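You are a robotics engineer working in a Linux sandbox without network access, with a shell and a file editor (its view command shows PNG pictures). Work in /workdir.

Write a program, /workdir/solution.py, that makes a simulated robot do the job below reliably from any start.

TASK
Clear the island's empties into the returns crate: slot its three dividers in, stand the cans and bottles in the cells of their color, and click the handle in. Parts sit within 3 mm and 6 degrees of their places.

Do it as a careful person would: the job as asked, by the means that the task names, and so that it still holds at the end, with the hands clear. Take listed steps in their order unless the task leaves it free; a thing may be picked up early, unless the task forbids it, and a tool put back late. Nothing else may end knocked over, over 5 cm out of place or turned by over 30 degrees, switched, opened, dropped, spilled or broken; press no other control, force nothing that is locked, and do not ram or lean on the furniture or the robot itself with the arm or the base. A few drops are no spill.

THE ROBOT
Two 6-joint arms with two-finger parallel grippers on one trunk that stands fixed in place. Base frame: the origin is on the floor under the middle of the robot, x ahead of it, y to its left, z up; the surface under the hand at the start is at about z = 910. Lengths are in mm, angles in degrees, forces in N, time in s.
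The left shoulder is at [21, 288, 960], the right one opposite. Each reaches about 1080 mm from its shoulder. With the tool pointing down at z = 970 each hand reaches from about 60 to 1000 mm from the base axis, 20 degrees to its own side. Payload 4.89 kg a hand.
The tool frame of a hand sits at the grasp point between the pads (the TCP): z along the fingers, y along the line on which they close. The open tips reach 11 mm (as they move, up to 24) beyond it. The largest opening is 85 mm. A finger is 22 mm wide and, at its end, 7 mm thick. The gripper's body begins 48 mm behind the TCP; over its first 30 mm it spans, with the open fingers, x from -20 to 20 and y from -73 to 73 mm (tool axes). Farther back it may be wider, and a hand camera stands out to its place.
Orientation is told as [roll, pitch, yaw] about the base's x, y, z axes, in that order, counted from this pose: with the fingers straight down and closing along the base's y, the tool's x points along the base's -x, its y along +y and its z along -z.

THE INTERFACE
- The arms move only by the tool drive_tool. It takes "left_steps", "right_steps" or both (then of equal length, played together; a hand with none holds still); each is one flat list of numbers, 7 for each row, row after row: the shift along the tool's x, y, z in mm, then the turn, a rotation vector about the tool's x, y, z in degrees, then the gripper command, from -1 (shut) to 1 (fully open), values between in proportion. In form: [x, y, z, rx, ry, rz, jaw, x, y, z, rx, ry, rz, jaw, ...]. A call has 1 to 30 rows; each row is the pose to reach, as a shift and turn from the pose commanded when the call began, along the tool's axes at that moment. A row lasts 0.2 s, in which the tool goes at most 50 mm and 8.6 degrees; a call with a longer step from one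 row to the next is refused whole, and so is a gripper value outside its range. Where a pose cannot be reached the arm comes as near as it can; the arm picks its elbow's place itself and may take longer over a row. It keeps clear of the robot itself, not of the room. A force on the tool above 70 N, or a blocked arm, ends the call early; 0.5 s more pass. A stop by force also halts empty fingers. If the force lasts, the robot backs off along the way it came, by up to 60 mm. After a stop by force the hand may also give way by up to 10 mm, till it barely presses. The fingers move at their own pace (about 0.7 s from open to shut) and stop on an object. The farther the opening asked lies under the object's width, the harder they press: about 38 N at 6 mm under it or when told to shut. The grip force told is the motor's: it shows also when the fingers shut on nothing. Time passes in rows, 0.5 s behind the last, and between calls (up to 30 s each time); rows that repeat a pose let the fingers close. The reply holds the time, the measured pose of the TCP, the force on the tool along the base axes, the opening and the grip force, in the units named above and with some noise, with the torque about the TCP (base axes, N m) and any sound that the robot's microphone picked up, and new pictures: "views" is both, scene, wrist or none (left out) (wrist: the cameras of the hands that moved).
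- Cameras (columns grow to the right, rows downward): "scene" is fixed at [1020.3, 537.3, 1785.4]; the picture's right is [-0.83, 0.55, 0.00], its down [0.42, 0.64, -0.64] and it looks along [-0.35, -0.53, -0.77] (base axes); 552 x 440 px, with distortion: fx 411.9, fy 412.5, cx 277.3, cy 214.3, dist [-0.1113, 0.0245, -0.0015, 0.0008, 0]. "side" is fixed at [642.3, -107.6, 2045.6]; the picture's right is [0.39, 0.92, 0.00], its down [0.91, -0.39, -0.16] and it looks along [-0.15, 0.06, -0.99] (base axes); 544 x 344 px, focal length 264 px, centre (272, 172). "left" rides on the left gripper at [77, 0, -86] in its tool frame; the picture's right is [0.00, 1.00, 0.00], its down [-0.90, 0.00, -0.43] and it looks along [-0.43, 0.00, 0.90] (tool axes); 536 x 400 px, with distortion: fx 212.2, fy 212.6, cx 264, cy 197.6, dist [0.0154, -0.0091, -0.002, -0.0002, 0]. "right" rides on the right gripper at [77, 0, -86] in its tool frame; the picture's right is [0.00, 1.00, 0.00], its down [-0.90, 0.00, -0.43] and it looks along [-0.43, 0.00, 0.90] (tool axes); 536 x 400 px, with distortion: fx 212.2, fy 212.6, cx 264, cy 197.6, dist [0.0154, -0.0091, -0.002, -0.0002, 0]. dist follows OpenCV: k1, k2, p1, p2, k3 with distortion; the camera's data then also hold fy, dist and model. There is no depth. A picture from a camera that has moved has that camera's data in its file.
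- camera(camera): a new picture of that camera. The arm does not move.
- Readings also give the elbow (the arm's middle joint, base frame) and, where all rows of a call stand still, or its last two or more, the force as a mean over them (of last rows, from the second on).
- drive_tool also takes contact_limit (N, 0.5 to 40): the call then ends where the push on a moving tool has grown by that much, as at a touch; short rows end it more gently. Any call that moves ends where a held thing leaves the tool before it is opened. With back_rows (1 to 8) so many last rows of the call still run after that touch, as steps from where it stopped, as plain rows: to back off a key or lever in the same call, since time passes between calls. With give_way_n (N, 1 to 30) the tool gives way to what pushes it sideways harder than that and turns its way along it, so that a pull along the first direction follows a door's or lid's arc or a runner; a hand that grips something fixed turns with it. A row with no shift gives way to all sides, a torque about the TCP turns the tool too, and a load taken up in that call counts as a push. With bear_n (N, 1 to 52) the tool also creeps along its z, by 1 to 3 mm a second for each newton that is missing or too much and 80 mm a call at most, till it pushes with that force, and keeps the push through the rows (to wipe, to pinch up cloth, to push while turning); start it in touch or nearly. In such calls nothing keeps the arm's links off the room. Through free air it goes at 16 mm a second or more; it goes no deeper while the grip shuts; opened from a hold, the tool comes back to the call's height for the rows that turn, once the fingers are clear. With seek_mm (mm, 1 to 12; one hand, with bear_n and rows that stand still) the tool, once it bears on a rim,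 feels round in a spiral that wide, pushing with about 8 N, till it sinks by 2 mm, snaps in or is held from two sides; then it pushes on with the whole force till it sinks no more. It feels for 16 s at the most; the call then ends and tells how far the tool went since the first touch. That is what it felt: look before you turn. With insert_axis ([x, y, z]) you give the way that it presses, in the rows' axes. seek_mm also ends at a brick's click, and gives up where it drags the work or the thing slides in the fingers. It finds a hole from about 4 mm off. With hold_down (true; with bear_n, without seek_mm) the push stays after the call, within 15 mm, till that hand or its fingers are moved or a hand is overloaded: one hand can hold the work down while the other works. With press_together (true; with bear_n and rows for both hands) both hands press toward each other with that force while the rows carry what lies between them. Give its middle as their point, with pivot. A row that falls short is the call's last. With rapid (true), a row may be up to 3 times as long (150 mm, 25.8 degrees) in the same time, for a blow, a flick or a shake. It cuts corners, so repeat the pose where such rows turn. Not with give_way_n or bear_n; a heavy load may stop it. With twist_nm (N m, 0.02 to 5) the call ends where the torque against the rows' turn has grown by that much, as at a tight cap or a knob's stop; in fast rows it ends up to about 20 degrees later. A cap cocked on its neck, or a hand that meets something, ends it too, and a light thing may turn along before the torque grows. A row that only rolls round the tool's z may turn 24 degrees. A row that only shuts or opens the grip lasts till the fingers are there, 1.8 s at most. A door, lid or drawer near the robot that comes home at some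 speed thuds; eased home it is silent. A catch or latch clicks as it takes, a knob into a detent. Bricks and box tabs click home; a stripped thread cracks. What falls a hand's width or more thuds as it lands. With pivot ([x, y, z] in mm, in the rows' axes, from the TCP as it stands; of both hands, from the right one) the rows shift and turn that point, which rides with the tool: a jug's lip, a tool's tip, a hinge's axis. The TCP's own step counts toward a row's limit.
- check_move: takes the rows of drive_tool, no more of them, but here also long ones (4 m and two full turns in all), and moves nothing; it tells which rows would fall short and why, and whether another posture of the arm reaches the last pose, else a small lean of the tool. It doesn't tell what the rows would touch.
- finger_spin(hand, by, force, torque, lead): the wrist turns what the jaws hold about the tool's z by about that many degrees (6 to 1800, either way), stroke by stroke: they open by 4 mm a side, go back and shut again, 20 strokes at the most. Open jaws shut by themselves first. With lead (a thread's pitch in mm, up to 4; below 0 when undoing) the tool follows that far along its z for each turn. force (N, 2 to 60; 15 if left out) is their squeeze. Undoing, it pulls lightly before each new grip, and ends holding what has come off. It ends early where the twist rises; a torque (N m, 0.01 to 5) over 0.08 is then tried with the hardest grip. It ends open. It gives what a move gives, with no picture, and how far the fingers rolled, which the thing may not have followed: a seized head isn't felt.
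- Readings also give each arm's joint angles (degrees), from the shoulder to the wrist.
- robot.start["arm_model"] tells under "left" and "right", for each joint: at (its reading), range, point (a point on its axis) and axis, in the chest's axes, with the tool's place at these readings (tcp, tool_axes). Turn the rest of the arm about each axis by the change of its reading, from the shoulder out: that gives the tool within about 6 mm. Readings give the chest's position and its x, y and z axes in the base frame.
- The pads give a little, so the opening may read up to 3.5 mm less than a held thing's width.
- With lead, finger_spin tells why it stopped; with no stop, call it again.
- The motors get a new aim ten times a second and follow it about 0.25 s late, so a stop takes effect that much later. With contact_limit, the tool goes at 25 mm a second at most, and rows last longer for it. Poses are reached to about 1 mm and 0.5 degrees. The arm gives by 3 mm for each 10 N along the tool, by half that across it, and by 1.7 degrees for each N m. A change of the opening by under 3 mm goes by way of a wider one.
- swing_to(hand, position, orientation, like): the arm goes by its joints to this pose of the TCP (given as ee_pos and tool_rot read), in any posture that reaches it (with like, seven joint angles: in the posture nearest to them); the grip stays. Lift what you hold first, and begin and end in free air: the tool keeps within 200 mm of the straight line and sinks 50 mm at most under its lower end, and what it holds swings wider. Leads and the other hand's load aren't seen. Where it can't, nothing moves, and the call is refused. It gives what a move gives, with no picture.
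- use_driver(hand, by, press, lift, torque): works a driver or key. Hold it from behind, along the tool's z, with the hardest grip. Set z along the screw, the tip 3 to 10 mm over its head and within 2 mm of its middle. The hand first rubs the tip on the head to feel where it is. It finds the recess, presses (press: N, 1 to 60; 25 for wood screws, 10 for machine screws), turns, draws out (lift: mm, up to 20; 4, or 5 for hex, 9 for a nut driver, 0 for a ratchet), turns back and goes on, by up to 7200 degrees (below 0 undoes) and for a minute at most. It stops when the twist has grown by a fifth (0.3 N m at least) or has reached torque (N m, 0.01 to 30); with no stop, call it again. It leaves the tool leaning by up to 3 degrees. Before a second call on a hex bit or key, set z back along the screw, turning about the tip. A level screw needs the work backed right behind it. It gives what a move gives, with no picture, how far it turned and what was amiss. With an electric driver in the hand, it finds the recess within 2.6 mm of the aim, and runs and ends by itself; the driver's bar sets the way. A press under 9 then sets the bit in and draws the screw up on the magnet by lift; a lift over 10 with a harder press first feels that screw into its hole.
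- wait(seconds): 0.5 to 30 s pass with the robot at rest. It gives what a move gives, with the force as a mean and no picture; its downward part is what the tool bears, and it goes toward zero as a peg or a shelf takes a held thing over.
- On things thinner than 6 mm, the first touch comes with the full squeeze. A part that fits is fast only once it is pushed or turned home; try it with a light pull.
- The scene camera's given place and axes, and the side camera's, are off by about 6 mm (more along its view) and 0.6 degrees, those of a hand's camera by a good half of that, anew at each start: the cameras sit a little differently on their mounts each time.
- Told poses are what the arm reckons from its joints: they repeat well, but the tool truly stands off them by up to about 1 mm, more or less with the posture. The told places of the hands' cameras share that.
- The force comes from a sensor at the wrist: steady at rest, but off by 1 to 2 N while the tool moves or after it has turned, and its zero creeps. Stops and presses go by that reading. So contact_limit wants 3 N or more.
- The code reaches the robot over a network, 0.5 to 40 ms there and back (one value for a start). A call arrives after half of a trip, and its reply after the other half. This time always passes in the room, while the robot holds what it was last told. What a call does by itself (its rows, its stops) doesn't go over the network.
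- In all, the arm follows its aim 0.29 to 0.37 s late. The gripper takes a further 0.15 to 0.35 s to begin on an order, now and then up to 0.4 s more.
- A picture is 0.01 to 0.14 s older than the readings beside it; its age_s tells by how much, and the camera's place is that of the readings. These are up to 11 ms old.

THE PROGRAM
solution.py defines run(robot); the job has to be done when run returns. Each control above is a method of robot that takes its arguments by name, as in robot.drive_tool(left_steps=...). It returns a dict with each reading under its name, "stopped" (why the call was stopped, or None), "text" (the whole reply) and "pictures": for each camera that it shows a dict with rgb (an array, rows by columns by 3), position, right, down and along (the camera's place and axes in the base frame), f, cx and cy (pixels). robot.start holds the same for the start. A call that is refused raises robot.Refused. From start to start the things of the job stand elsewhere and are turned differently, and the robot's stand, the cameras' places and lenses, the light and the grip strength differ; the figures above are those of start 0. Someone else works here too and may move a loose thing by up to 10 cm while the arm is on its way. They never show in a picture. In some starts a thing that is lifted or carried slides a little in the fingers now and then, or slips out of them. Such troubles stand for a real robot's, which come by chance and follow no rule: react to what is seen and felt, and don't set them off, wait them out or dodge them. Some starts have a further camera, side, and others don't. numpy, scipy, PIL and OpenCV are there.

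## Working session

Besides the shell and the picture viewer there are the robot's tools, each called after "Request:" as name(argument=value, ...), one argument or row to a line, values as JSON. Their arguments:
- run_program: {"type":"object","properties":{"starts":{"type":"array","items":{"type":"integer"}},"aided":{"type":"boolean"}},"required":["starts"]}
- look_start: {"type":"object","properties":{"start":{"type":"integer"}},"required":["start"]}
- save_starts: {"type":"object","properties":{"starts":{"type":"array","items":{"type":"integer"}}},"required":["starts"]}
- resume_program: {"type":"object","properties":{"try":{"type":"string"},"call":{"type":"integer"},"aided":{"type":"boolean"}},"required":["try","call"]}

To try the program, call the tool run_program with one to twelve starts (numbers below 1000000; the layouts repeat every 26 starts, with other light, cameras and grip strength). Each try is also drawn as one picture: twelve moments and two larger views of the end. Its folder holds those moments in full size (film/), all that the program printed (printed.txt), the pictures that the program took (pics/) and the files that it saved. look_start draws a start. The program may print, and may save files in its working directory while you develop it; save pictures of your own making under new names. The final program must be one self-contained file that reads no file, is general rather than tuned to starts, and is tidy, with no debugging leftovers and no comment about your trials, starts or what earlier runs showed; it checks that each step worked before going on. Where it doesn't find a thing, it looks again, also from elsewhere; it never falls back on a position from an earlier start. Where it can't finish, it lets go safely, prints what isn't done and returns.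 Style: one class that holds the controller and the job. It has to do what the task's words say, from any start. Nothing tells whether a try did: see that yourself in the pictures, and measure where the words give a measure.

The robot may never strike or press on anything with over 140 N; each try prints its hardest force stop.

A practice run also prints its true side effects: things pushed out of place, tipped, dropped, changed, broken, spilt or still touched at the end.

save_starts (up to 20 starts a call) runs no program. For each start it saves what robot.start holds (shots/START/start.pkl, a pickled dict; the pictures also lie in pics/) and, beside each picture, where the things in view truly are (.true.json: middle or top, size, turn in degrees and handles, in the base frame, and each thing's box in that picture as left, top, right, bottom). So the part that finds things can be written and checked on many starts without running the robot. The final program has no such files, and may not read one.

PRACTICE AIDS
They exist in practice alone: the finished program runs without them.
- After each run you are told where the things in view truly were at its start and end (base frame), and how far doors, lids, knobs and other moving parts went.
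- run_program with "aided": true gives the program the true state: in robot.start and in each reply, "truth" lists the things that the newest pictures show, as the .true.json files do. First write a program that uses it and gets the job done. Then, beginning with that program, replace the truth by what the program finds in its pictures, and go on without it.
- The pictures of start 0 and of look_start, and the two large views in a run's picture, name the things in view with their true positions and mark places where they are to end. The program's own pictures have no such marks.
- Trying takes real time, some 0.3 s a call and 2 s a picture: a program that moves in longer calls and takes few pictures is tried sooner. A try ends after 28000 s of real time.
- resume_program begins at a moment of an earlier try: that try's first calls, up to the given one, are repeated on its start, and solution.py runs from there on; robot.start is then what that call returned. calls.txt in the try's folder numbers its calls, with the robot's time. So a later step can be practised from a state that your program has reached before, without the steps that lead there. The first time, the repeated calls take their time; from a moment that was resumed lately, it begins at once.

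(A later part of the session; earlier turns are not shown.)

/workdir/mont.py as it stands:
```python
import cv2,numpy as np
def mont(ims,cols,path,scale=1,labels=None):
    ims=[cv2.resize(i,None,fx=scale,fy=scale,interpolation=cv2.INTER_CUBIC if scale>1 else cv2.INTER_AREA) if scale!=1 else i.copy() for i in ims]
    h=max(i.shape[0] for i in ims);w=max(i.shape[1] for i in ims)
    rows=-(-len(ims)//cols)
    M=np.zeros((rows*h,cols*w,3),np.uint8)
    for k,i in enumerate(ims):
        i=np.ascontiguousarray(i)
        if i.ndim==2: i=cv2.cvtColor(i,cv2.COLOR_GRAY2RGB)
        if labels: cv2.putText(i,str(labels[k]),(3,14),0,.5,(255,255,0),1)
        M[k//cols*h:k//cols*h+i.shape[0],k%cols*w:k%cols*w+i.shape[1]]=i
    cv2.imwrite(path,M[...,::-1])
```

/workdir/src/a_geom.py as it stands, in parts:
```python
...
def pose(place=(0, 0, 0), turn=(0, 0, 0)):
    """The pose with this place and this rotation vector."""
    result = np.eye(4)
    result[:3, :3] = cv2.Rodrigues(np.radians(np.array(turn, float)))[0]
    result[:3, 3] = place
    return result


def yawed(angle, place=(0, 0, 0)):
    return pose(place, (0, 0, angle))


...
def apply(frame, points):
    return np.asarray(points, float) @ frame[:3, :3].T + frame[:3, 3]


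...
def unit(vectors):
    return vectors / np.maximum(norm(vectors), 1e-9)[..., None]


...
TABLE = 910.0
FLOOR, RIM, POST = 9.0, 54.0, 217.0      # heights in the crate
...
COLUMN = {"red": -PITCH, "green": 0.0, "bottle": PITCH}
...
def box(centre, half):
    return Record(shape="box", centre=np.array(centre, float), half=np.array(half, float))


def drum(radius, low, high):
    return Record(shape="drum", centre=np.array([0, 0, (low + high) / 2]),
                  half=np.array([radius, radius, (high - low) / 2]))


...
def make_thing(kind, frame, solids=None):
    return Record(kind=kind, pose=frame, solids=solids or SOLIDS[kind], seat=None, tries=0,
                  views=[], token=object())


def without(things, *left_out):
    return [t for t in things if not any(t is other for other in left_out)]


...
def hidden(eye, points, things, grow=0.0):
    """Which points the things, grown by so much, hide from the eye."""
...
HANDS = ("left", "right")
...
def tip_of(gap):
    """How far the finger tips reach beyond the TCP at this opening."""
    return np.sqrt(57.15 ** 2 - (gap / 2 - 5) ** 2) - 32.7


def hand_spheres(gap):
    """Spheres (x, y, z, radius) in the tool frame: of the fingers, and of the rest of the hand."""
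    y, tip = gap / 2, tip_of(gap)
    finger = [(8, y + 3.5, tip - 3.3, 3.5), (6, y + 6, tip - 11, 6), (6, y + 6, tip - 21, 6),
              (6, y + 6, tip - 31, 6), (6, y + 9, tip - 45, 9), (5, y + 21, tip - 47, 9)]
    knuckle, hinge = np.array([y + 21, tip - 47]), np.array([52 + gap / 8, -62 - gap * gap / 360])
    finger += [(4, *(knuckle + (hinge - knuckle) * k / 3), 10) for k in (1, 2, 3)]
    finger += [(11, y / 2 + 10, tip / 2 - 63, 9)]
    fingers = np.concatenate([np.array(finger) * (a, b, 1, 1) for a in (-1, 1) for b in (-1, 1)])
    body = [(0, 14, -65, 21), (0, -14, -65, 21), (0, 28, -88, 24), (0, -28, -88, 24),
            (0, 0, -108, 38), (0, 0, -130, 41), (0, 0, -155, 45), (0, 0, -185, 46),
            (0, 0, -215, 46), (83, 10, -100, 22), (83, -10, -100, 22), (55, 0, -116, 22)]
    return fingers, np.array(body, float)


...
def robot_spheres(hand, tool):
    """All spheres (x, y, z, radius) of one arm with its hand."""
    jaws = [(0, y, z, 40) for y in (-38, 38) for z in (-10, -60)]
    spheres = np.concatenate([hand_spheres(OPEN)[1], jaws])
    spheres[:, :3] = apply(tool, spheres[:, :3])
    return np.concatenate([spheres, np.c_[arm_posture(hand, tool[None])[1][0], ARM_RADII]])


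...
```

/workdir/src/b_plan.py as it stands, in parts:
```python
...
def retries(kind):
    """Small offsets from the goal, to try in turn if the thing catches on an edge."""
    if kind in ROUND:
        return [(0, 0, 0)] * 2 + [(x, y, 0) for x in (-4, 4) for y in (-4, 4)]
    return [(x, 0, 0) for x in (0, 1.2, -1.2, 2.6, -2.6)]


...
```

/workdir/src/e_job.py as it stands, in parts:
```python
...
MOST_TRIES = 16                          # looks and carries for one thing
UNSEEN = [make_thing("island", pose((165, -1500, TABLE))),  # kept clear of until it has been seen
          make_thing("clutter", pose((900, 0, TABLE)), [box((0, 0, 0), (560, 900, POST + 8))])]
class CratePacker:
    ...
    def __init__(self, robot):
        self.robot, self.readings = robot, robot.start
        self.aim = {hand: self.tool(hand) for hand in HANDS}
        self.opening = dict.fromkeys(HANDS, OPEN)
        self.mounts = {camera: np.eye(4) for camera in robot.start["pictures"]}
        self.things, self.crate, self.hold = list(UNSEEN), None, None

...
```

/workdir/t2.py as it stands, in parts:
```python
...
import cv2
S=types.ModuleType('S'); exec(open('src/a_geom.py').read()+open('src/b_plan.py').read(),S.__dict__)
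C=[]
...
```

View /workdir/v/a.png

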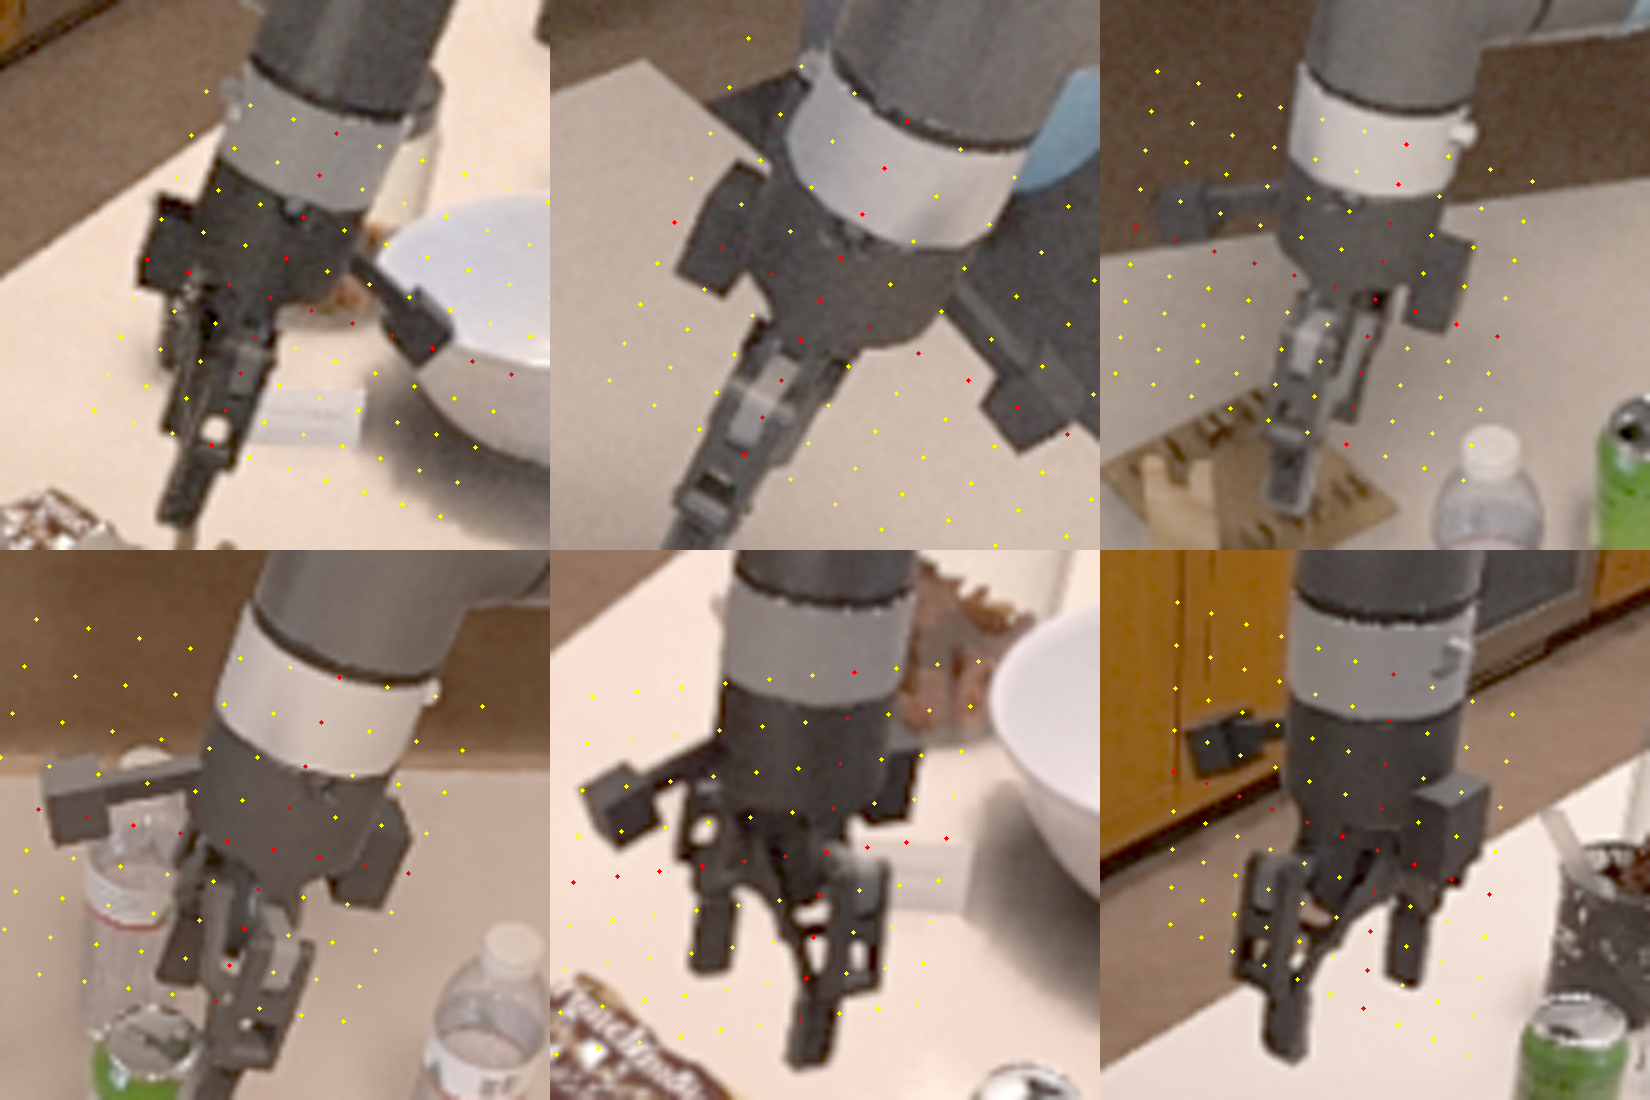

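```bash
cd /workdir && python - <<'EOF'
s=open('src/a_geom.py').read()
def rep(a,b):
    global s
    assert s.count(a)==1,(s.count(a),a)
    s=s.replace(a,b)
rep('''(83, -10, -100, 22), (55, 0, -116, 22)]''','''(83, -10, -100, 22), (55, 0, -116, 22),
            (18, 0, -102, 22), (-42, 0, -170, 10)]
    body += [(-46, y, z, 17) for y in (-6, 6) for z in (-94, -112)]''')
rep('''    return fingers, np.array(body, float)''','''    return fingers, np.array(body, float)''')
s=s.replace("body += [(-46, y, z, 17) for y in (-6, 6) for z in (-94, -112)]","body += [(-46, side, z, 17) for side in (-6, 6) for z in (-94, -112)]")
open('src/a_geom.py','w').write(s)
s=open('src/e_job.py').read()
a=s.index('UNSEEN = '); b=s.index('\n\n\nclass')
s=s[:a]+'UNSEEN = make_thing("clutter", pose((900, 0, TABLE)), [box((0, 0, 0), (560, 900, POST + 8))])'+s[b:]
rep("list(UNSEEN), None","[UNSEEN], None")
open('src/e_job.py','w').write(s)
EOF
cat > src/c_view.py <<'EOF'


# --------------------------------------------------------------------------------- pictures


def eye_of(view):
    """The camera's pose, with what has been learnt about its mount."""
    return view.told @ view.camera.mount


def project(view, points):
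    """The pixels of points; those behind the camera come out far off the picture."""
    eye = eye_of(view)
    local = (points - eye[:3, 3]) @ eye[:3, :3]
    depth = np.maximum(local[..., 2], 1e-3)
    x, y = np.clip(local[..., 0] / depth, -9, 9), np.clip(local[..., 1] / depth, -9, 9)
    k1, k2, p1, p2, k3 = view.distortion
    square = np.minimum(x * x + y * y, 3.0)
    scale = 1 + square * (k1 + square * (k2 + square * k3)) + 2 * (p1 * y + p2 * x)
    return np.stack([x * scale + p2 * square, y * scale + p1 * square], -1) * view.focal + view.centre


def sample(image, pixels, interpolation=cv2.INTER_LINEAR):
    """The image's values at these pixels, zero outside it."""
    flat = pixels.reshape(-1, 2).astype(np.float32)
    padded = np.resize(flat, (len(flat) // 512 + 1, 512, 2))
    values = cv2.remap(image, padded, None, interpolation).reshape(-1, *image.shape[2:])
    return values[:len(flat)].reshape(pixels.shape[:-1] + image.shape[2:])


def robot_mask(view, tools, gap):
    """1 where the picture shows the room, 0 where it may show the robot."""
    mask, eye = np.ones(view.rgb.shape[:2], np.float32), eye_of(view)
    spheres = [robot_spheres(hand, tools[hand]) * (1, 1, 1, 0.9)
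               for hand in HANDS if hand != view.camera.name]
    if view.camera.name in HANDS:
        fingers, body = hand_spheres(gap)
        links = [(12, side * (12 + (gap / 2 - 3) * k), -80 + (tip_of(gap) + 33) * k, 8)
                 for side in (-1, 1) for k in np.linspace(0, 1, 8)]
        own = np.concatenate([fingers, links, body[:4] * (1, 1, 1, 0.8)])
        spheres.append(np.c_[apply(view.tool, own[:, :3]), own[:, 3] + 3.5])
    angles = np.radians(np.arange(0, 360, 22.5))[:, None]
    for *centre, radius in np.concatenate(spheres):
        sight = unit(centre - eye[:3, 3])
        across = unit(np.cross(sight, eye[:3, 0]))
        ring = centre + radius * (np.cos(angles) * across + np.sin(angles) * np.cross(sight, across))
        if sight @ eye[:3, 2] > 0.3:
            cv2.fillPoly(mask, [project(view, ring).round().astype(np.int32)], 0)
    return mask


def make_view(camera, picture, tools, gap):
    told = pose(picture["position"])
    axes = np.transpose([picture["right"], picture["down"], picture["along"]])
    told[:3, :3] = Rotation.from_matrix(axes).as_matrix()
    view = Record(camera=camera, told=told, tool=tools.get(camera.name),
                  rgb=np.asarray(picture["rgb"], np.float32), centre=(picture["cx"], picture["cy"]),
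                  focal=(picture["f"], picture.get("fy", picture["f"])),
                  distortion=picture.get("dist", np.zeros(5)))
    view.free = robot_mask(view, tools, gap)
    return view


def island_colour(views):
    """The colour in which one camera shows the island's top: the commonest light one there."""
    points = np.array(list(product(range(340, 1080, 10), range(-330, 500, 10), [TABLE])))
    colours = np.concatenate([sample(v.rgb, project(v, points))[sample(v.free, project(v, points)) == 1]
                              for v in views])
    low, high = np.percentile(colours.sum(1), (50, 85))
    return np.median(colours[(colours.sum(1) >= low) & (colours.sum(1) <= high)], 0)


def tones(view):
    """Lightness, redness and blueness of each pixel, as logarithms against the island's top."""
    smooth = cv2.GaussianBlur(view.rgb, (0, 0), 0.8)
    red, green, blue = np.log((smooth + 6) / (view.camera.white + 6)).transpose(2, 0, 1)
    return (red + green + blue) / 3, red - green, blue - green
EOF
cat > dv.py <<'EOF'
# dev: load recorded pictures as views
import types,glob,pickle,sys,os,time
import numpy as np,cv2
from mont import mont
np.set_printoptions(suppress=True,precision=2,linewidth=220)
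S=types.ModuleType('S'); exec(compile(''.join(open(f).read() for f in sorted(glob.glob('src/[a-e]*.py'))),'all.py','exec'),S.__dict__)
open('all.py','w').write(''.join(open(f).read() for f in sorted(glob.glob('src/[a-e]*.py'))))
RUNS=[d for d in sorted(glob.glob('runs/00[89]_*')) if os.path.getsize(d+'/pics.pkl')>12e6]
KIND={'returns crate':'crate','long divider':'long','short divider':'short','handle bar':'handle','empty water bottle':'bottle','soda can':'can','slotted block':'block'}
def toolof(P,h):
    T=S.pose(P[h+'_ee_pos']); T[:3,:3]=S.Rotation.from_euler('xyz',P[h+'_tool_rot'],degrees=True).as_matrix(); return T@S.DOWN
def load(d,keep=lambda p:True):
    P=pickle.load(open(d+'/pics.pkl','rb')); C={}; V=[]
    for i,p in enumerate(P):
        if not(keep(p) or p['tag']=='survey'): continue
        c=C.setdefault(p['cam'],S.Record(name=p['cam'],mount=np.eye(4),white=None))
        v=S.make_view(c,p,{h:toolof(p['now'],h) for h in S.HANDS},min(85,p['now'].get(p['cam']+'_finger_gap',0))); v.p=p; v.tag=p['tag']; v.i=i; V.append(v)
    for c in C.values(): c.white=S.island_colour([v for v in V if v.camera is c and v.tag=='survey'])
    return V
def truth0(V):
    "things at the start"
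    T=max((v.p['truth'] for v in V[:12]),key=len); W=[]; n=0
    for t in T:
        k=KIND.get(t['name']); c=np.array(t['centre'])
        if k=='can': k='red' if n<2 else 'green'; n+=1
        if k=='crate': c[2]=910
        if k and k!='block': W.append(S.make_thing(k,S.yawed(t['yaw'],c)))
        if k=='long': W.append(S.make_thing('block',W[-1].pose@S.pose((0,-46,-39))))
        if t['name']=='apple': W.append(S.make_thing('apple',S.pose(c),[S.drum(39,-34,34)]))
        if t['name']=='chip bag': W.append(S.make_thing('bag',S.yawed(-14,c),[S.box((0,0,0),(85,110,40))]))
    return W
def show(v,g=.7): return (255*(v.rgb/255)**g).astype('u1')
EOF
cat > m2.py <<'EOF'
from dv import *
from collections import defaultdict
D=defaultdict(list); ims=[]
for d in RUNS:
    V=load(d,lambda p:p['tag'] in('cal',)); W=truth0(V)
    print(d[5:],{v.camera.name[:2]:v.camera.white.astype(int).tolist() for v in V}) if len(ims)<5 else 0; ims.append(0)
    for v in V[4:]:
        F=np.stack(S.tones(v),-1).astype('f4'); eye=S.eye_of(v)[:3,3]
        def add(n,X,skip=None):
            X=np.array(X,float); px=S.project(v,X); ok=(S.sample(v.free,px)==1)&~S.hidden(eye,X,S.without(W,skip),8)&~S.hidden(eye,X,[skip] if skip else [],-.5)
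            D[n]+=list(S.sample(F,px)[ok])
        add('table',[(x,y,910) for x in range(340,1080,50) for y in range(-330,550,50)])
        for t in W:
            c=t.pose[:3,3]; h=S.unit((eye-c)*(1,1,0))
            if t.kind=='crate':
                for k,x in S.COLUMN.items(): add('dot'+k,S.apply(t.pose,[(x,y,9.3) for y in(-39.5,39.5)]),t)
                add('floor',S.apply(t.pose,[(x,0,9.3) for x in(-39.5,39.5)]),t)
            if t.kind in S.DIVIDERS and abs(S.unit(eye-c)@t.pose[:3,1])>.4: add('divider',S.apply(t.pose,[(x,y,10) for x in(-20,20,-60,60) for y in(-2.5,2.5)]),t)
            if t.kind=='handle' and v.tool is not None: add('handle',S.apply(t.pose,[(x,0,6) for x in(-100,-50,0,50,100)]),t)
            if t.kind in S.ROUND and S.unit(eye-c)[2]<.93: add(t.kind,[c+33*S.yawed(a)[:3,:3]@h+(0,0,z) for z in(-45,-20,0,20,40) for a in(-35,0,35)],t)
            if t.kind=='bottle' and v.tool is not None: add('cap',[c+(0,0,104)],t)
            if t.kind=='red': add('lid',[c+(x,y,61) for x in(-10,10) for y in(-10,10)],t)
            if t.kind=='apple': add('apple',[c+(x,y,34) for x in(-12,12) for y in(-12,12)],t)
            if t.kind=='bag': add('bag',S.apply(t.pose,[(x,y,40) for x in(-40,0,40) for y in(-80,-40,0,40,80)]),t)
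for k,a in D.items(): print('%9s %5d'%(k,len(a)),*[n+str(np.percentile(np.array(a)[:,i],[2,15,50,85,98])) for i,n in enumerate('LRB')])
V=load(RUNS[8]); sel=[V[6],V[8]]+[v for v in V if v.tag=='near'][0:1]+[v for v in V if v.tag=='hover'][0:9:4]
mont([(show(v)*(.55+.45*v.free[...,None])+(1-v.free[...,None])*(0,0,70)).astype('u1') for v in sel],3,'v/a.png',.8)
EOF
python m2.py
```

```text
008_start0 {'sc': [165, 136, 117], 'ri': [173, 135, 112], 'le': [157, 119, 98], 'si': [166, 130, 108]}
008_start14 {'sc': [180, 143, 122], 'ri': [185, 150, 133], 'le': [164, 135, 119], 'si': [185, 143, 118]}
008_start19 {'sc': [171, 132, 108], 'ri': [161, 128, 107], 'le': [148, 114, 93], 'si': [162, 115, 91]}
008_start22 {'sc': [164, 130, 106], 'ri': [170, 136, 112], 'le': [175, 138, 114], 'si': [148, 111, 88]}
008_start23 {'sc': [150, 116, 96], 'ri': [164, 127, 105], 'le': [156, 129, 113], 'si': [149, 115, 96]}
    table 25155 L[-0.66 -0.17  0.01  0.2   0.43] R[-0.12 -0.02 -0.    0.01  0.04] B[-0.03 -0.01  0.    0.02  0.06]
   dotred   408 L[-1.9  -1.39 -0.9  -0.72 -0.42] R[0.32 0.79 0.96 1.08 1.17] B[-0.18 -0.05  0.01  0.05  0.09]
 dotgreen   467 L[-1.3  -0.91 -0.71 -0.56 -0.35] R[-0.6  -0.56 -0.52 -0.46 -0.09] B[-0.94 -0.83 -0.71 -0.62 -0.4 ]
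dotbottle   472 L[-1.28 -0.88 -0.64 -0.45 -0.22] R[-0.55 -0.49 -0.41 -0.35  0.02] B[0.01 0.47 0.5  0.54 0.56]
    floor   484 L[-0.98 -0.52 -0.33 -0.2  -0.04] R[0.1  0.14 0.17 0.19 0.2 ] B[-0.38 -0.35 -0.3  -0.23 -0.17]
  divider   598 L[-1.93 -1.56 -1.16 -0.67 -0.46] R[0.08 0.17 0.2  0.26 0.37] B[-0.6  -0.49 -0.36 -0.3  -0.14]
      red  4753 L[-1.75 -1.29 -0.91 -0.45 -0.02] R[-0.03  0.16  0.64  1.08  1.58] B[-0.4  -0.16 -0.05  0.    0.06]
      lid  1303 L[-2.11 -1.13 -0.7  -0.11  0.57] R[-0.21 -0.13 -0.07 -0.01  0.28] B[-0.05  0.04  0.08  0.14  0.22]
    green  3840 L[-1.59 -1.25 -0.88 -0.41  0.  ] R[-0.61 -0.43 -0.23 -0.06  0.03] B[-1.48 -0.98 -0.52 -0.1   0.06]
   bottle  3772 L[-0.86 -0.56 -0.34 -0.11  0.15] R[-0.16 -0.05 -0.01  0.03  0.2 ] B[-0.07  0.02  0.05  0.08  0.18]
      cap   137 L[-0.51 -0.    0.13  0.29  0.38] R[-0.11 -0.07 -0.05 -0.04  0.02] B[-0.02  0.02  0.04  0.05  0.07]
   handle   435 L[-1.54 -1.23 -0.98 -0.43 -0.04] R[-0.03  0.03  0.15  0.22  0.27] B[-0.25 -0.17 -0.07  0.02  0.12]
    apple   772 L[-1.93 -1.55 -1.09 -0.63 -0.22] R[0.13 0.39 0.78 1.12 1.4 ] B[-0.14 -0.    0.05  0.1   0.23]
      bag  2273 L[-1.59 -1.13 -0.56 -0.05  0.37] R[-0.1   0.    0.21  0.38  0.61] B[-0.96 -0.63 -0.06  0.07  0.11]
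```

View /workdir/v/a.png

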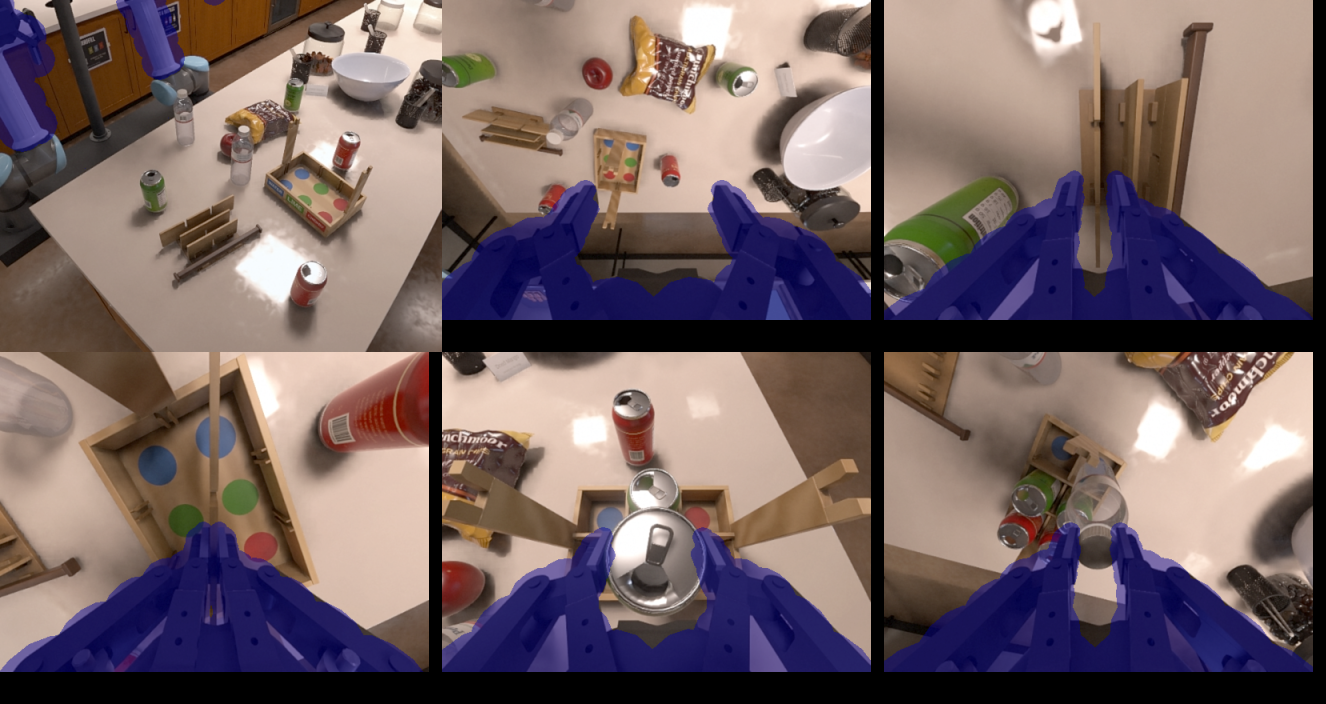

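```bash
cd /workdir && ls && wc -l src/*.py exp4.py dv.py && cat src/a_geom.py
```

```text
all.py
base.py
dv.py
ev.sh
exp3.py
exp4.py
fake.py
lay.py
m1.py
m2.py
m3.py
m4.py
mont.py
o0.txt
o1.txt
pics
runs
shots
solution.py
src
start0
t1.py
t2.py
t3.py
tw.py
v
vt.py
xl11.npy
xl6.npy
  418 src/a_geom.py
  237 src/b_plan.py
   77 src/c_view.py
  301 src/e_job.py
   90 exp4.py
   32 dv.py
 1155 total
"""Packs the returns crate: dividers in, cans and bottles into their cells, handle clicked in.

Lengths are in mm, angles in degrees, forces in N. A pose is a 4 x 4 matrix in the base frame.
"""
import heapq
from itertools import product, takewhile
from types import SimpleNamespace as Record

import cv2
import numpy as np
from scipy.optimize import least_squares
from scipy.spatial.distance import cdist
from scipy.spatial.transform import Rotation

# ------------------------------------------------------------------------------------ poses

UP = np.array([0.0, 0.0, 1.0])
DOWN = np.diag([-1.0, 1.0, -1.0, 1.0])


def pose(place=(0, 0, 0), turn=(0, 0, 0)):
    """The pose with this place and this rotation vector."""
    result = np.eye(4)
    result[:3, :3] = cv2.Rodrigues(np.radians(np.array(turn, float)))[0]
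    result[:3, 3] = place
    return result


def yawed(angle, place=(0, 0, 0)):
    return pose(place, (0, 0, angle))


def shifted(frame, shift):
    result = frame.copy()
    result[:3, 3] += shift
    return result


def inverse(frame):
    return np.linalg.inv(frame)


def apply(frame, points):
    return np.asarray(points, float) @ frame[:3, :3].T + frame[:3, 3]


def turn_of(frame):
    return Rotation.from_matrix(frame[:3, :3]).as_rotvec(degrees=True)


def yaw_of(frame):
    return np.degrees(np.arctan2(frame[1, 0], frame[0, 0]))


def lean_of(frame):
    return np.degrees(np.arccos(np.clip(frame[2, 2], -1, 1)))


def norm(vectors):
    return np.sqrt(np.einsum("...i,...i", vectors, vectors))


def unit(vectors):
    return vectors / np.maximum(norm(vectors), 1e-9)[..., None]


def wrap(angle, period=360):
    return (angle + period / 2) % period - period / 2


def apart(first, second):
    """The distance and the angle between two poses."""
    change = inverse(first) @ second
    return norm(change[:3, 3]), norm(turn_of(change))


def line(first, last, step=20.0, step_angle=6.0):
    """Evenly spaced poses behind `first`, up to `last`."""
    change = inverse(first) @ last
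    shift, turn = change[:3, 3], turn_of(change)
    count = int(max(1, np.ceil(norm(shift) / step), np.ceil(norm(turn) / step_angle)))
    return [first @ pose(shift * k / count, turn * k / count) for k in range(1, count + 1)]


def chain(poses, step=20.0):
    """The poses with straight lines between them."""
    return [poses[0]] + [p for a, b in zip(poses, poses[1:]) for p in line(a, b, step)]


# ----------------------------------------------------------------------------------- things

TABLE = 910.0
FLOOR, RIM, POST = 9.0, 54.0, 217.0      # heights in the crate
PITCH = 79.0                             # from cell to cell
COLUMN = {"red": -PITCH, "green": 0.0, "bottle": PITCH}
ROUND = tuple(COLUMN)
DIVIDERS = ("long", "short")
LOOSE = (*ROUND, "handle")                # what can be set down anywhere
HALF_LENGTH = {"long": 115.0, "short": 75.5, "handle": 132.0}
FOOT = {"crate": 0.0, "block": 0.0, "long": 31.0, "short": 31.0, "handle": 9.0,
        "red": 61.0, "green": 61.0, "bottle": 100.0}


def box(centre, half):
    return Record(shape="box", centre=np.array(centre, float), half=np.array(half, float))


def drum(radius, low, high):
    return Record(shape="drum", centre=np.array([0, 0, (low + high) / 2]),
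                  half=np.array([radius, radius, (high - low) / 2]))


SOLIDS = {
    "crate": [box((0, 0, 4), (124, 84.5, 4))]
    + [box((0, s * 80.5, 27), (124, 4, 27)) for s in (-1, 1)]
    + [box((s * 120, 0, 27), (4, 84.5, 27)) for s in (-1, 1)]
    + [box((s * 120, 0, 135.5), (4, 18, 81.5)) for s in (-1, 1)],
    "island": [box((465, 1500, -450.5), (465, 1500, 450))],
    "block": [box((0, 0, 4), (75, 66.5, 4))],
    "long": [box((0, 0, 0), (115, 2.5, 31))],
    "short": [box((0, 0, 0), (75.5, 2.5, 31))],
    "handle": [box((0, 0, 0), (126, 6, 6))] + [box((s * 129, 0, 0), (3, 11, 9)) for s in (-1, 1)],
    "red": [drum(33, -61, 49), drum(28, 49, 61)],
    "green": [drum(33, -61, 49), drum(28, 49, 61)],
    "bottle": [drum(32, -100, 58), drum(25, 58, 76), drum(15.5, 76, 104)],
}


def make_thing(kind, frame, solids=None):
    return Record(kind=kind, pose=frame, solids=solids or SOLIDS[kind], seat=None, tries=0,
                  views=[], token=object())


def without(things, *left_out):
    return [t for t in things if not any(t is other for other in left_out)]


def solid_distance(solid, points):
    """Signed distance of points, given in the thing's frame, from one of its solids."""
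    over = np.abs(points - solid.centre)
    if solid.shape == "drum":
        over = np.stack([norm(over[..., :2]), over[..., 2]], -1) - solid.half[1:]
    else:
        over = over - solid.half
    return norm(np.maximum(over, 0)) + np.minimum(over.max(-1), 0)


def clearances(centres, radii, things, cap=60.0):
    """How far each sphere stays from the nearest thing, up to `cap`."""
    points, sizes = centres.reshape(-1, 3), np.broadcast_to(radii, centres.shape[:-1]).ravel()
    result = np.full(len(points), cap)
    low = np.flatnonzero(points[:, 2] - sizes < TABLE + 260 + cap)
    x, y, size = points[low, 0], points[low, 1], sizes[low]
    for thing in things:
        reach = max(norm(np.abs(s.centre) + s.half) for s in thing.solids) + cap
        near = low[np.hypot(x - thing.pose[0, 3], y - thing.pose[1, 3]) < reach + size]
        if len(near):
            local = (points[near] - thing.pose[:3, 3]) @ thing.pose[:3, :3]
            distance = np.min([solid_distance(s, local) for s in thing.solids], 0)
            result[near] = np.minimum(result[near], distance - sizes[near])
    return result.reshape(centres.shape[:-1])


def passage(solid, eye, points, grow):
    """How much of each line of sight runs through a solid; all is in the thing's frame."""
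    origin, rays, half = eye - solid.centre, points - eye + 1e-9, solid.half + grow
    ends = np.sort([(-half - origin) / rays, (half - origin) / rays], 0)
    if solid.shape == "drum":
        square = np.square(rays[:, :2]).sum(1)
        middle = -(rays[:, :2] @ origin[:2]) / square
        spread = middle ** 2 - (origin[:2] @ origin[:2] - half[0] ** 2) / square
        ends[:, :, 0] = middle + np.sqrt(np.maximum(spread, 0)) * [[-1], [1]]
    return np.maximum(ends[1].min(1).clip(0, 1) - ends[0].max(1).clip(0, 1), 0) * norm(rays)


def hidden(eye, points, things, grow=0.0):
    """Which points the things, grown by so much, hide from the eye."""
    result = np.zeros(len(points), bool)
    for thing in things:
        into = inverse(thing.pose)
        for solid in thing.solids:
            result |= passage(solid, apply(into, eye), apply(into, points), grow) > 0.3
    return result


def skin(kind, spacing=16.0):
    """Points all over the outside of a thing, in its own frame."""
    points = []
    for solid in SOLIDS[kind]:
        axes = [np.linspace(-h, h, int(2 * h / spacing) + 2) for h in solid.half]
        if solid.shape == "drum":
            angles = np.radians(np.arange(0, 360, 30))
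            grid = np.array([(solid.half[0] * np.cos(a), solid.half[0] * np.sin(a), z)
                             for a in angles for z in axes[2]])
        else:
            grid = np.array(list(product(*axes)))
            grid = grid[(np.abs(grid) > solid.half - 1e-6).sum(1) >= 2]
        points.append(grid + solid.centre)
    return np.concatenate(points)


SKIN = {kind: skin(kind) for kind in SOLIDS if kind != "island"}

# ------------------------------------------------------------------------------------- arms

HANDS = ("left", "right")
OTHER = {"left": "right", "right": "left"}
SIDE = {"left": 1.0, "right": -1.0}
SHOULDER = {hand: np.array([60.0, 420.0 * SIDE[hand], 960.0]) for hand in HANDS}
UPPER_ARM, FOREARM, WRIST_ASIDE, WRIST_AHEAD, TOOL_LENGTH = 425.0, 392.0, 134.0, 100.0, 242.0
OPEN = 85.0
ARM_RADII = np.r_[np.repeat([72, 72, 74, 78, 78, 62, 60, 59, 58, 57, 55, 52], 2), [46] * 4, 0]
PARK = {hand: pose((310, 300 * SIDE[hand], 1380)) @ DOWN for hand in HANDS}


def tip_of(gap):
    """How far the finger tips reach beyond the TCP at this opening."""
    return np.sqrt(57.15 ** 2 - (gap / 2 - 5) ** 2) - 32.7


def hand_spheres(gap):
    """Spheres (x, y, z, radius) in the tool frame: of the fingers, and of the rest of the hand."""
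    y, tip = gap / 2, tip_of(gap)
    finger = [(8, y + 3.5, tip - 3.3, 3.5), (6, y + 6, tip - 11, 6), (6, y + 6, tip - 21, 6),
              (6, y + 6, tip - 31, 6), (6, y + 9, tip - 45, 9), (5, y + 21, tip - 47, 9)]
    knuckle, hinge = np.array([y + 21, tip - 47]), np.array([52 + gap / 8, -62 - gap * gap / 360])
    finger += [(4, *(knuckle + (hinge - knuckle) * k / 3), 10) for k in (1, 2, 3)]
    finger += [(11, y / 2 + 10, tip / 2 - 63, 9)]
    fingers = np.concatenate([np.array(finger) * (a, b, 1, 1) for a in (-1, 1) for b in (-1, 1)])
    body = [(0, 14, -65, 21), (0, -14, -65, 21), (0, 28, -88, 24), (0, -28, -88, 24),
            (0, 0, -108, 38), (0, 0, -130, 41), (0, 0, -155, 45), (0, 0, -185, 46),
            (0, 0, -215, 46), (83, 10, -100, 22), (83, -10, -100, 22), (55, 0, -116, 22),
            (18, 0, -102, 22), (-42, 0, -170, 10)]
    body += [(-46, side, z, 17) for side in (-6, 6) for z in (-94, -112)]
    return fingers, np.array(body, float)


def arm_posture(hand, poses):
    """For tool poses: the slack to the arm's limits, and sphere centres along its links."""
    side, along = SIDE[hand], poses[:, :3, 2]
    wrist = poses[:, :3, 3] - TOOL_LENGTH * along - SHOULDER[hand]
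    radial = norm(wrist[:, :2])
    heading = (np.arctan2(wrist[:, 1], wrist[:, 0])
               + side * np.arcsin(WRIST_ASIDE / np.maximum(radial, WRIST_ASIDE)))
    ahead = np.stack([np.cos(heading), np.sin(heading), 0 * heading], 1)
    across = np.cross(UP, ahead)
    link = np.cross(along, across)
    bend = np.degrees(np.arcsin(np.minimum(norm(link), 1)))
    link = unit(link)
    end = wrist - WRIST_AHEAD * link + side * WRIST_ASIDE * across
    span = norm(end)
    opening = (UPPER_ARM ** 2 + span ** 2 - FOREARM ** 2) / (2 * UPPER_ARM * span)
    rise = np.arctan2(end[:, 2], (end * ahead).sum(1)) + np.arccos(np.clip(opening, -1, 1))
    elbow = UPPER_ARM * (np.cos(rise)[:, None] * ahead + np.sin(rise)[:, None] * UP)
    roll = np.degrees(np.arccos(np.clip(-(poses[:, :3, 0] * link).sum(1), -1, 1)))
    inward = -side * across
    centres = [elbow * k + inward * d for k in (0.3, 0.48, 0.65, 0.83, 1) for d in (120, 165)]
    centres += [elbow + (end - elbow) * k / 6 + inward * d for k in range(7) for d in (-25, 15)]
    centres += [end + inward * 70, wrist - 105 * link, wrist - 50 * link, wrist - 10 * along]
    centres += [47 * ahead + 235 * inward - 60 * UP]  # the shoulder's corner, below the island's top
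    slack = np.stack([812 - span, 3 * (171 - roll),
                      np.min([span - 200, radial - 190, 3 * (bend - 18)], 0)], 1)
    return slack, np.stack(centres, 1) + SHOULDER[hand]


def robot_spheres(hand, tool):
    """All spheres (x, y, z, radius) of one arm with its hand."""
    jaws = [(0, y, z, 40) for y in (-38, 38) for z in (-10, -60)]
    spheres = np.concatenate([hand_spheres(OPEN)[1], jaws])
    spheres[:, :3] = apply(tool, spheres[:, :3])
    return np.concatenate([spheres, np.c_[arm_posture(hand, tool[None])[1][0], ARM_RADII]])


PARKED = {hand: robot_spheres(hand, PARK[hand]) for hand in HANDS}


def margins(hand, poses, gap, things, load=None, other_arm=None):
    """For each pose, the room left at the joints and around arm, hand, fingers and load."""
    poses = np.asarray(poses)
    slack, arm = arm_posture(hand, poses)
    if slack.min() < 0:
        return slack
    groups = [(arm, ARM_RADII + 6)]
    fingers, body = hand_spheres(gap)
    for spheres in [body + (0, 0, 0, 3), fingers] + ([] if load is None else [load]):
        centres = spheres[:, :3] @ poses[:, :3, :3].transpose(0, 2, 1) + poses[:, None, :3, 3]
        groups.append((centres, spheres[:, 3]))
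    centres = np.concatenate([c for c, _ in groups], 1)
    radii = np.concatenate([r for _, r in groups])
    starts = np.cumsum([0] + [len(r) for _, r in groups[:-1]])
    room = np.minimum.reduceat(clearances(centres, radii, things), starts, 1)
    if other_arm is None:
        other_arm = PARKED[OTHER[hand]]
    some = np.r_[:starts[2], starts[2]:len(radii):5]
    own = np.r_[starts[1]:starts[2], starts[2]:len(radii):5]
    upper = np.concatenate([arm[:, :10:2], (arm[:, :1] - 0.3 * arm[:, 8:9]) / 0.7], 1)
    to_other = cdist(centres[:, some].reshape(-1, 3), other_arm[:, :3]) - other_arm[:, 3]
    to_other = to_other.reshape(len(poses), len(some), -1)
    to_own = norm(centres[:, own, None] - upper[:, None]) - ARM_RADII[0]
    to_robot = np.minimum((to_other.min(2) - radii[some]).min(1) - 30,
                          (to_own.min(2) - radii[own]).min(1) - 10)
    return np.c_[slack, to_robot, room]


def tightness(room):
    """A cost for each row of margins: nothing when all is roomy, infinite on a touch."""
    cost = (100 / (np.clip(room, 0, 50) + 3) - 100 / 53).sum(-1)
    return np.where(room.min(-1) < 0, np.inf, cost)


def to_state(hand, tool):
    """A tool pose as place, yaw (as the wrist has to wind to it) and lean."""
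    x, y, z, w = Rotation.from_matrix((tool @ DOWN)[:3, :3]).as_quat()
    wrist = tool[:3, 3] - TOOL_LENGTH * tool[:3, 2] - SHOULDER[hand]
    heading = np.degrees(np.arctan2(wrist[1], wrist[0])
                         + SIDE[hand] * np.arcsin(min(1, WRIST_ASIDE / norm(wrist[:2]))))
    link = np.cross(tool[:3, 2], yawed(heading)[:3, 1])
    roll = np.degrees(np.arctan2(-link @ tool[:3, 1], -link @ tool[:3, 0]))
    yaw = heading + roll + wrap(2 * np.degrees(np.arctan2(z, w)) - heading - roll)
    return np.r_[tool[:3, 3], yaw, turn_of(yawed(-yaw) @ tool @ DOWN)[:2]]


def from_state(state):
    return yawed(state[3], state[:3]) @ pose(turn=(state[4], state[5], 0)) @ DOWN


def state_line(first, last, step):
    change = last - first
    count = int(max(1, np.ceil(norm(change[:3]) / step),
                    np.ceil((abs(change[3]) + norm(change[4:])) / (step / 4.5))))
    return [from_state(first + change * k / count) for k in range(1, count + 1)]


def waypoints(hand, first, last):
    """States above both ends of a route and drawn back toward the shoulder."""
    states = []
    for own, far in ((first, last), (last, first)):
        back = unit((SHOULDER[hand] - own[:3]) * (1, 1, 0))
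        aside = np.cross(UP, back)
        for rise, pull, slide in ((35, 0, 0), (80, 0, 0), (140, 0, 0), (210, 0, 0), (280, 0, 0),
                                  (20, 70, 0), (70, 50, 0), (140, 100, 0), (220, 170, 0),
                                  (160, 280, 0), (290, 330, 0), (30, 30, 90), (30, 30, -90),
                                  (90, 110, 180), (90, 110, -180), (160, -120, 0)):
            place = own[:3] + rise * UP + pull * back + slide * aside
            states.append(np.r_[place, own[3:]])
            if rise >= 140:
                states += [np.r_[place, far[3:]], np.r_[place, (own[3] + far[3]) / 2, 0, 0]]
    return states


def scattered(first, last, count):
    """Random states around both ends of a route, for ways out of a tight corner."""
    random = np.random.default_rng(count)
    spread = random.uniform(0.2, 1.5, (count, 1)) * (90, 90, 70, 35, 16, 16)
    steps = random.normal((0, 0, 0.8, 0, 0, 0), 1, (count, 6)) * spread
    return [*(first + steps), *(last + steps)]


def search_route(states, room_at):
    """The cheapest free way from the first state to the second by any others, or None."""
    ends = [room_at([from_state(state)]) for state in states[:2]]

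    def length(a, b):
        change = states[a] - states[b]
        return norm(change[:3]) + 1.5 * abs(change[3]) + 3 * norm(change[4:])

    def price(a, b):
        poses = np.array(state_line(states[a], states[b], 12.0))
        room = room_at(poses)
        for end, own in enumerate(ends):
            if end in (a, b) and own.min() < 1:
                close = norm(poses[:, :3, 3] - states[end][:3]) < 60
                count = min(room.shape[1], own.shape[1])
                room[close, :count] += np.maximum(1 - own[0, :count], 0)
        return length(a, b) + 25 + 4 * tightness(room).sum()

    def rest(node):
        return (node != 1) * (2 * length(node, 1) + arrival)

    arrival = 16 * tightness(np.maximum(ends[1], 1)).sum()
    parent, queue = {}, [(0.0, True, 0.0, 0, 0)]
    while queue and 1 not in parent:
        _, priced, cost, node, before = heapq.heappop(queue)
        if node in parent:
            continue
        if not priced:
            cost += price(before, node)
            if np.isfinite(cost):
                heapq.heappush(queue, (cost + rest(node), True, cost, node, before))
            continue
        parent[node] = before
        for after in set(range(len(states))) - set(parent):
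            guess = cost + 1.3 * length(node, after) + 25 + rest(after)
            heapq.heappush(queue, (guess, False, cost, after, node))
    if 1 not in parent:
        return None
    poses, node = [], 1
    while node:
        poses = state_line(states[parent[node]], states[node], 34.0) + poses
        node = parent[node]
        poses = [from_state(states[node])] * bool(node) + poses
    return poses


def find_route(hand, start, goal, gap, things, load=None, other_arm=None):
    """A free way between two tool poses as a list of poses, or None."""
    def room_at(poses):
        return margins(hand, poses, gap, things, load, other_arm) - 3

    if margins(hand, [goal], gap, things, None, other_arm).min() < -3:
        return None
    states = [to_state(hand, start), to_state(hand, goal)]
    for more in (waypoints(hand, *states), scattered(*states, 80), scattered(*states, 200)):
        states += [state for state in more if room_at([from_state(state)]).min() > 2]
        route = search_route(states, room_at)
        if route:
            return route
    return None
```

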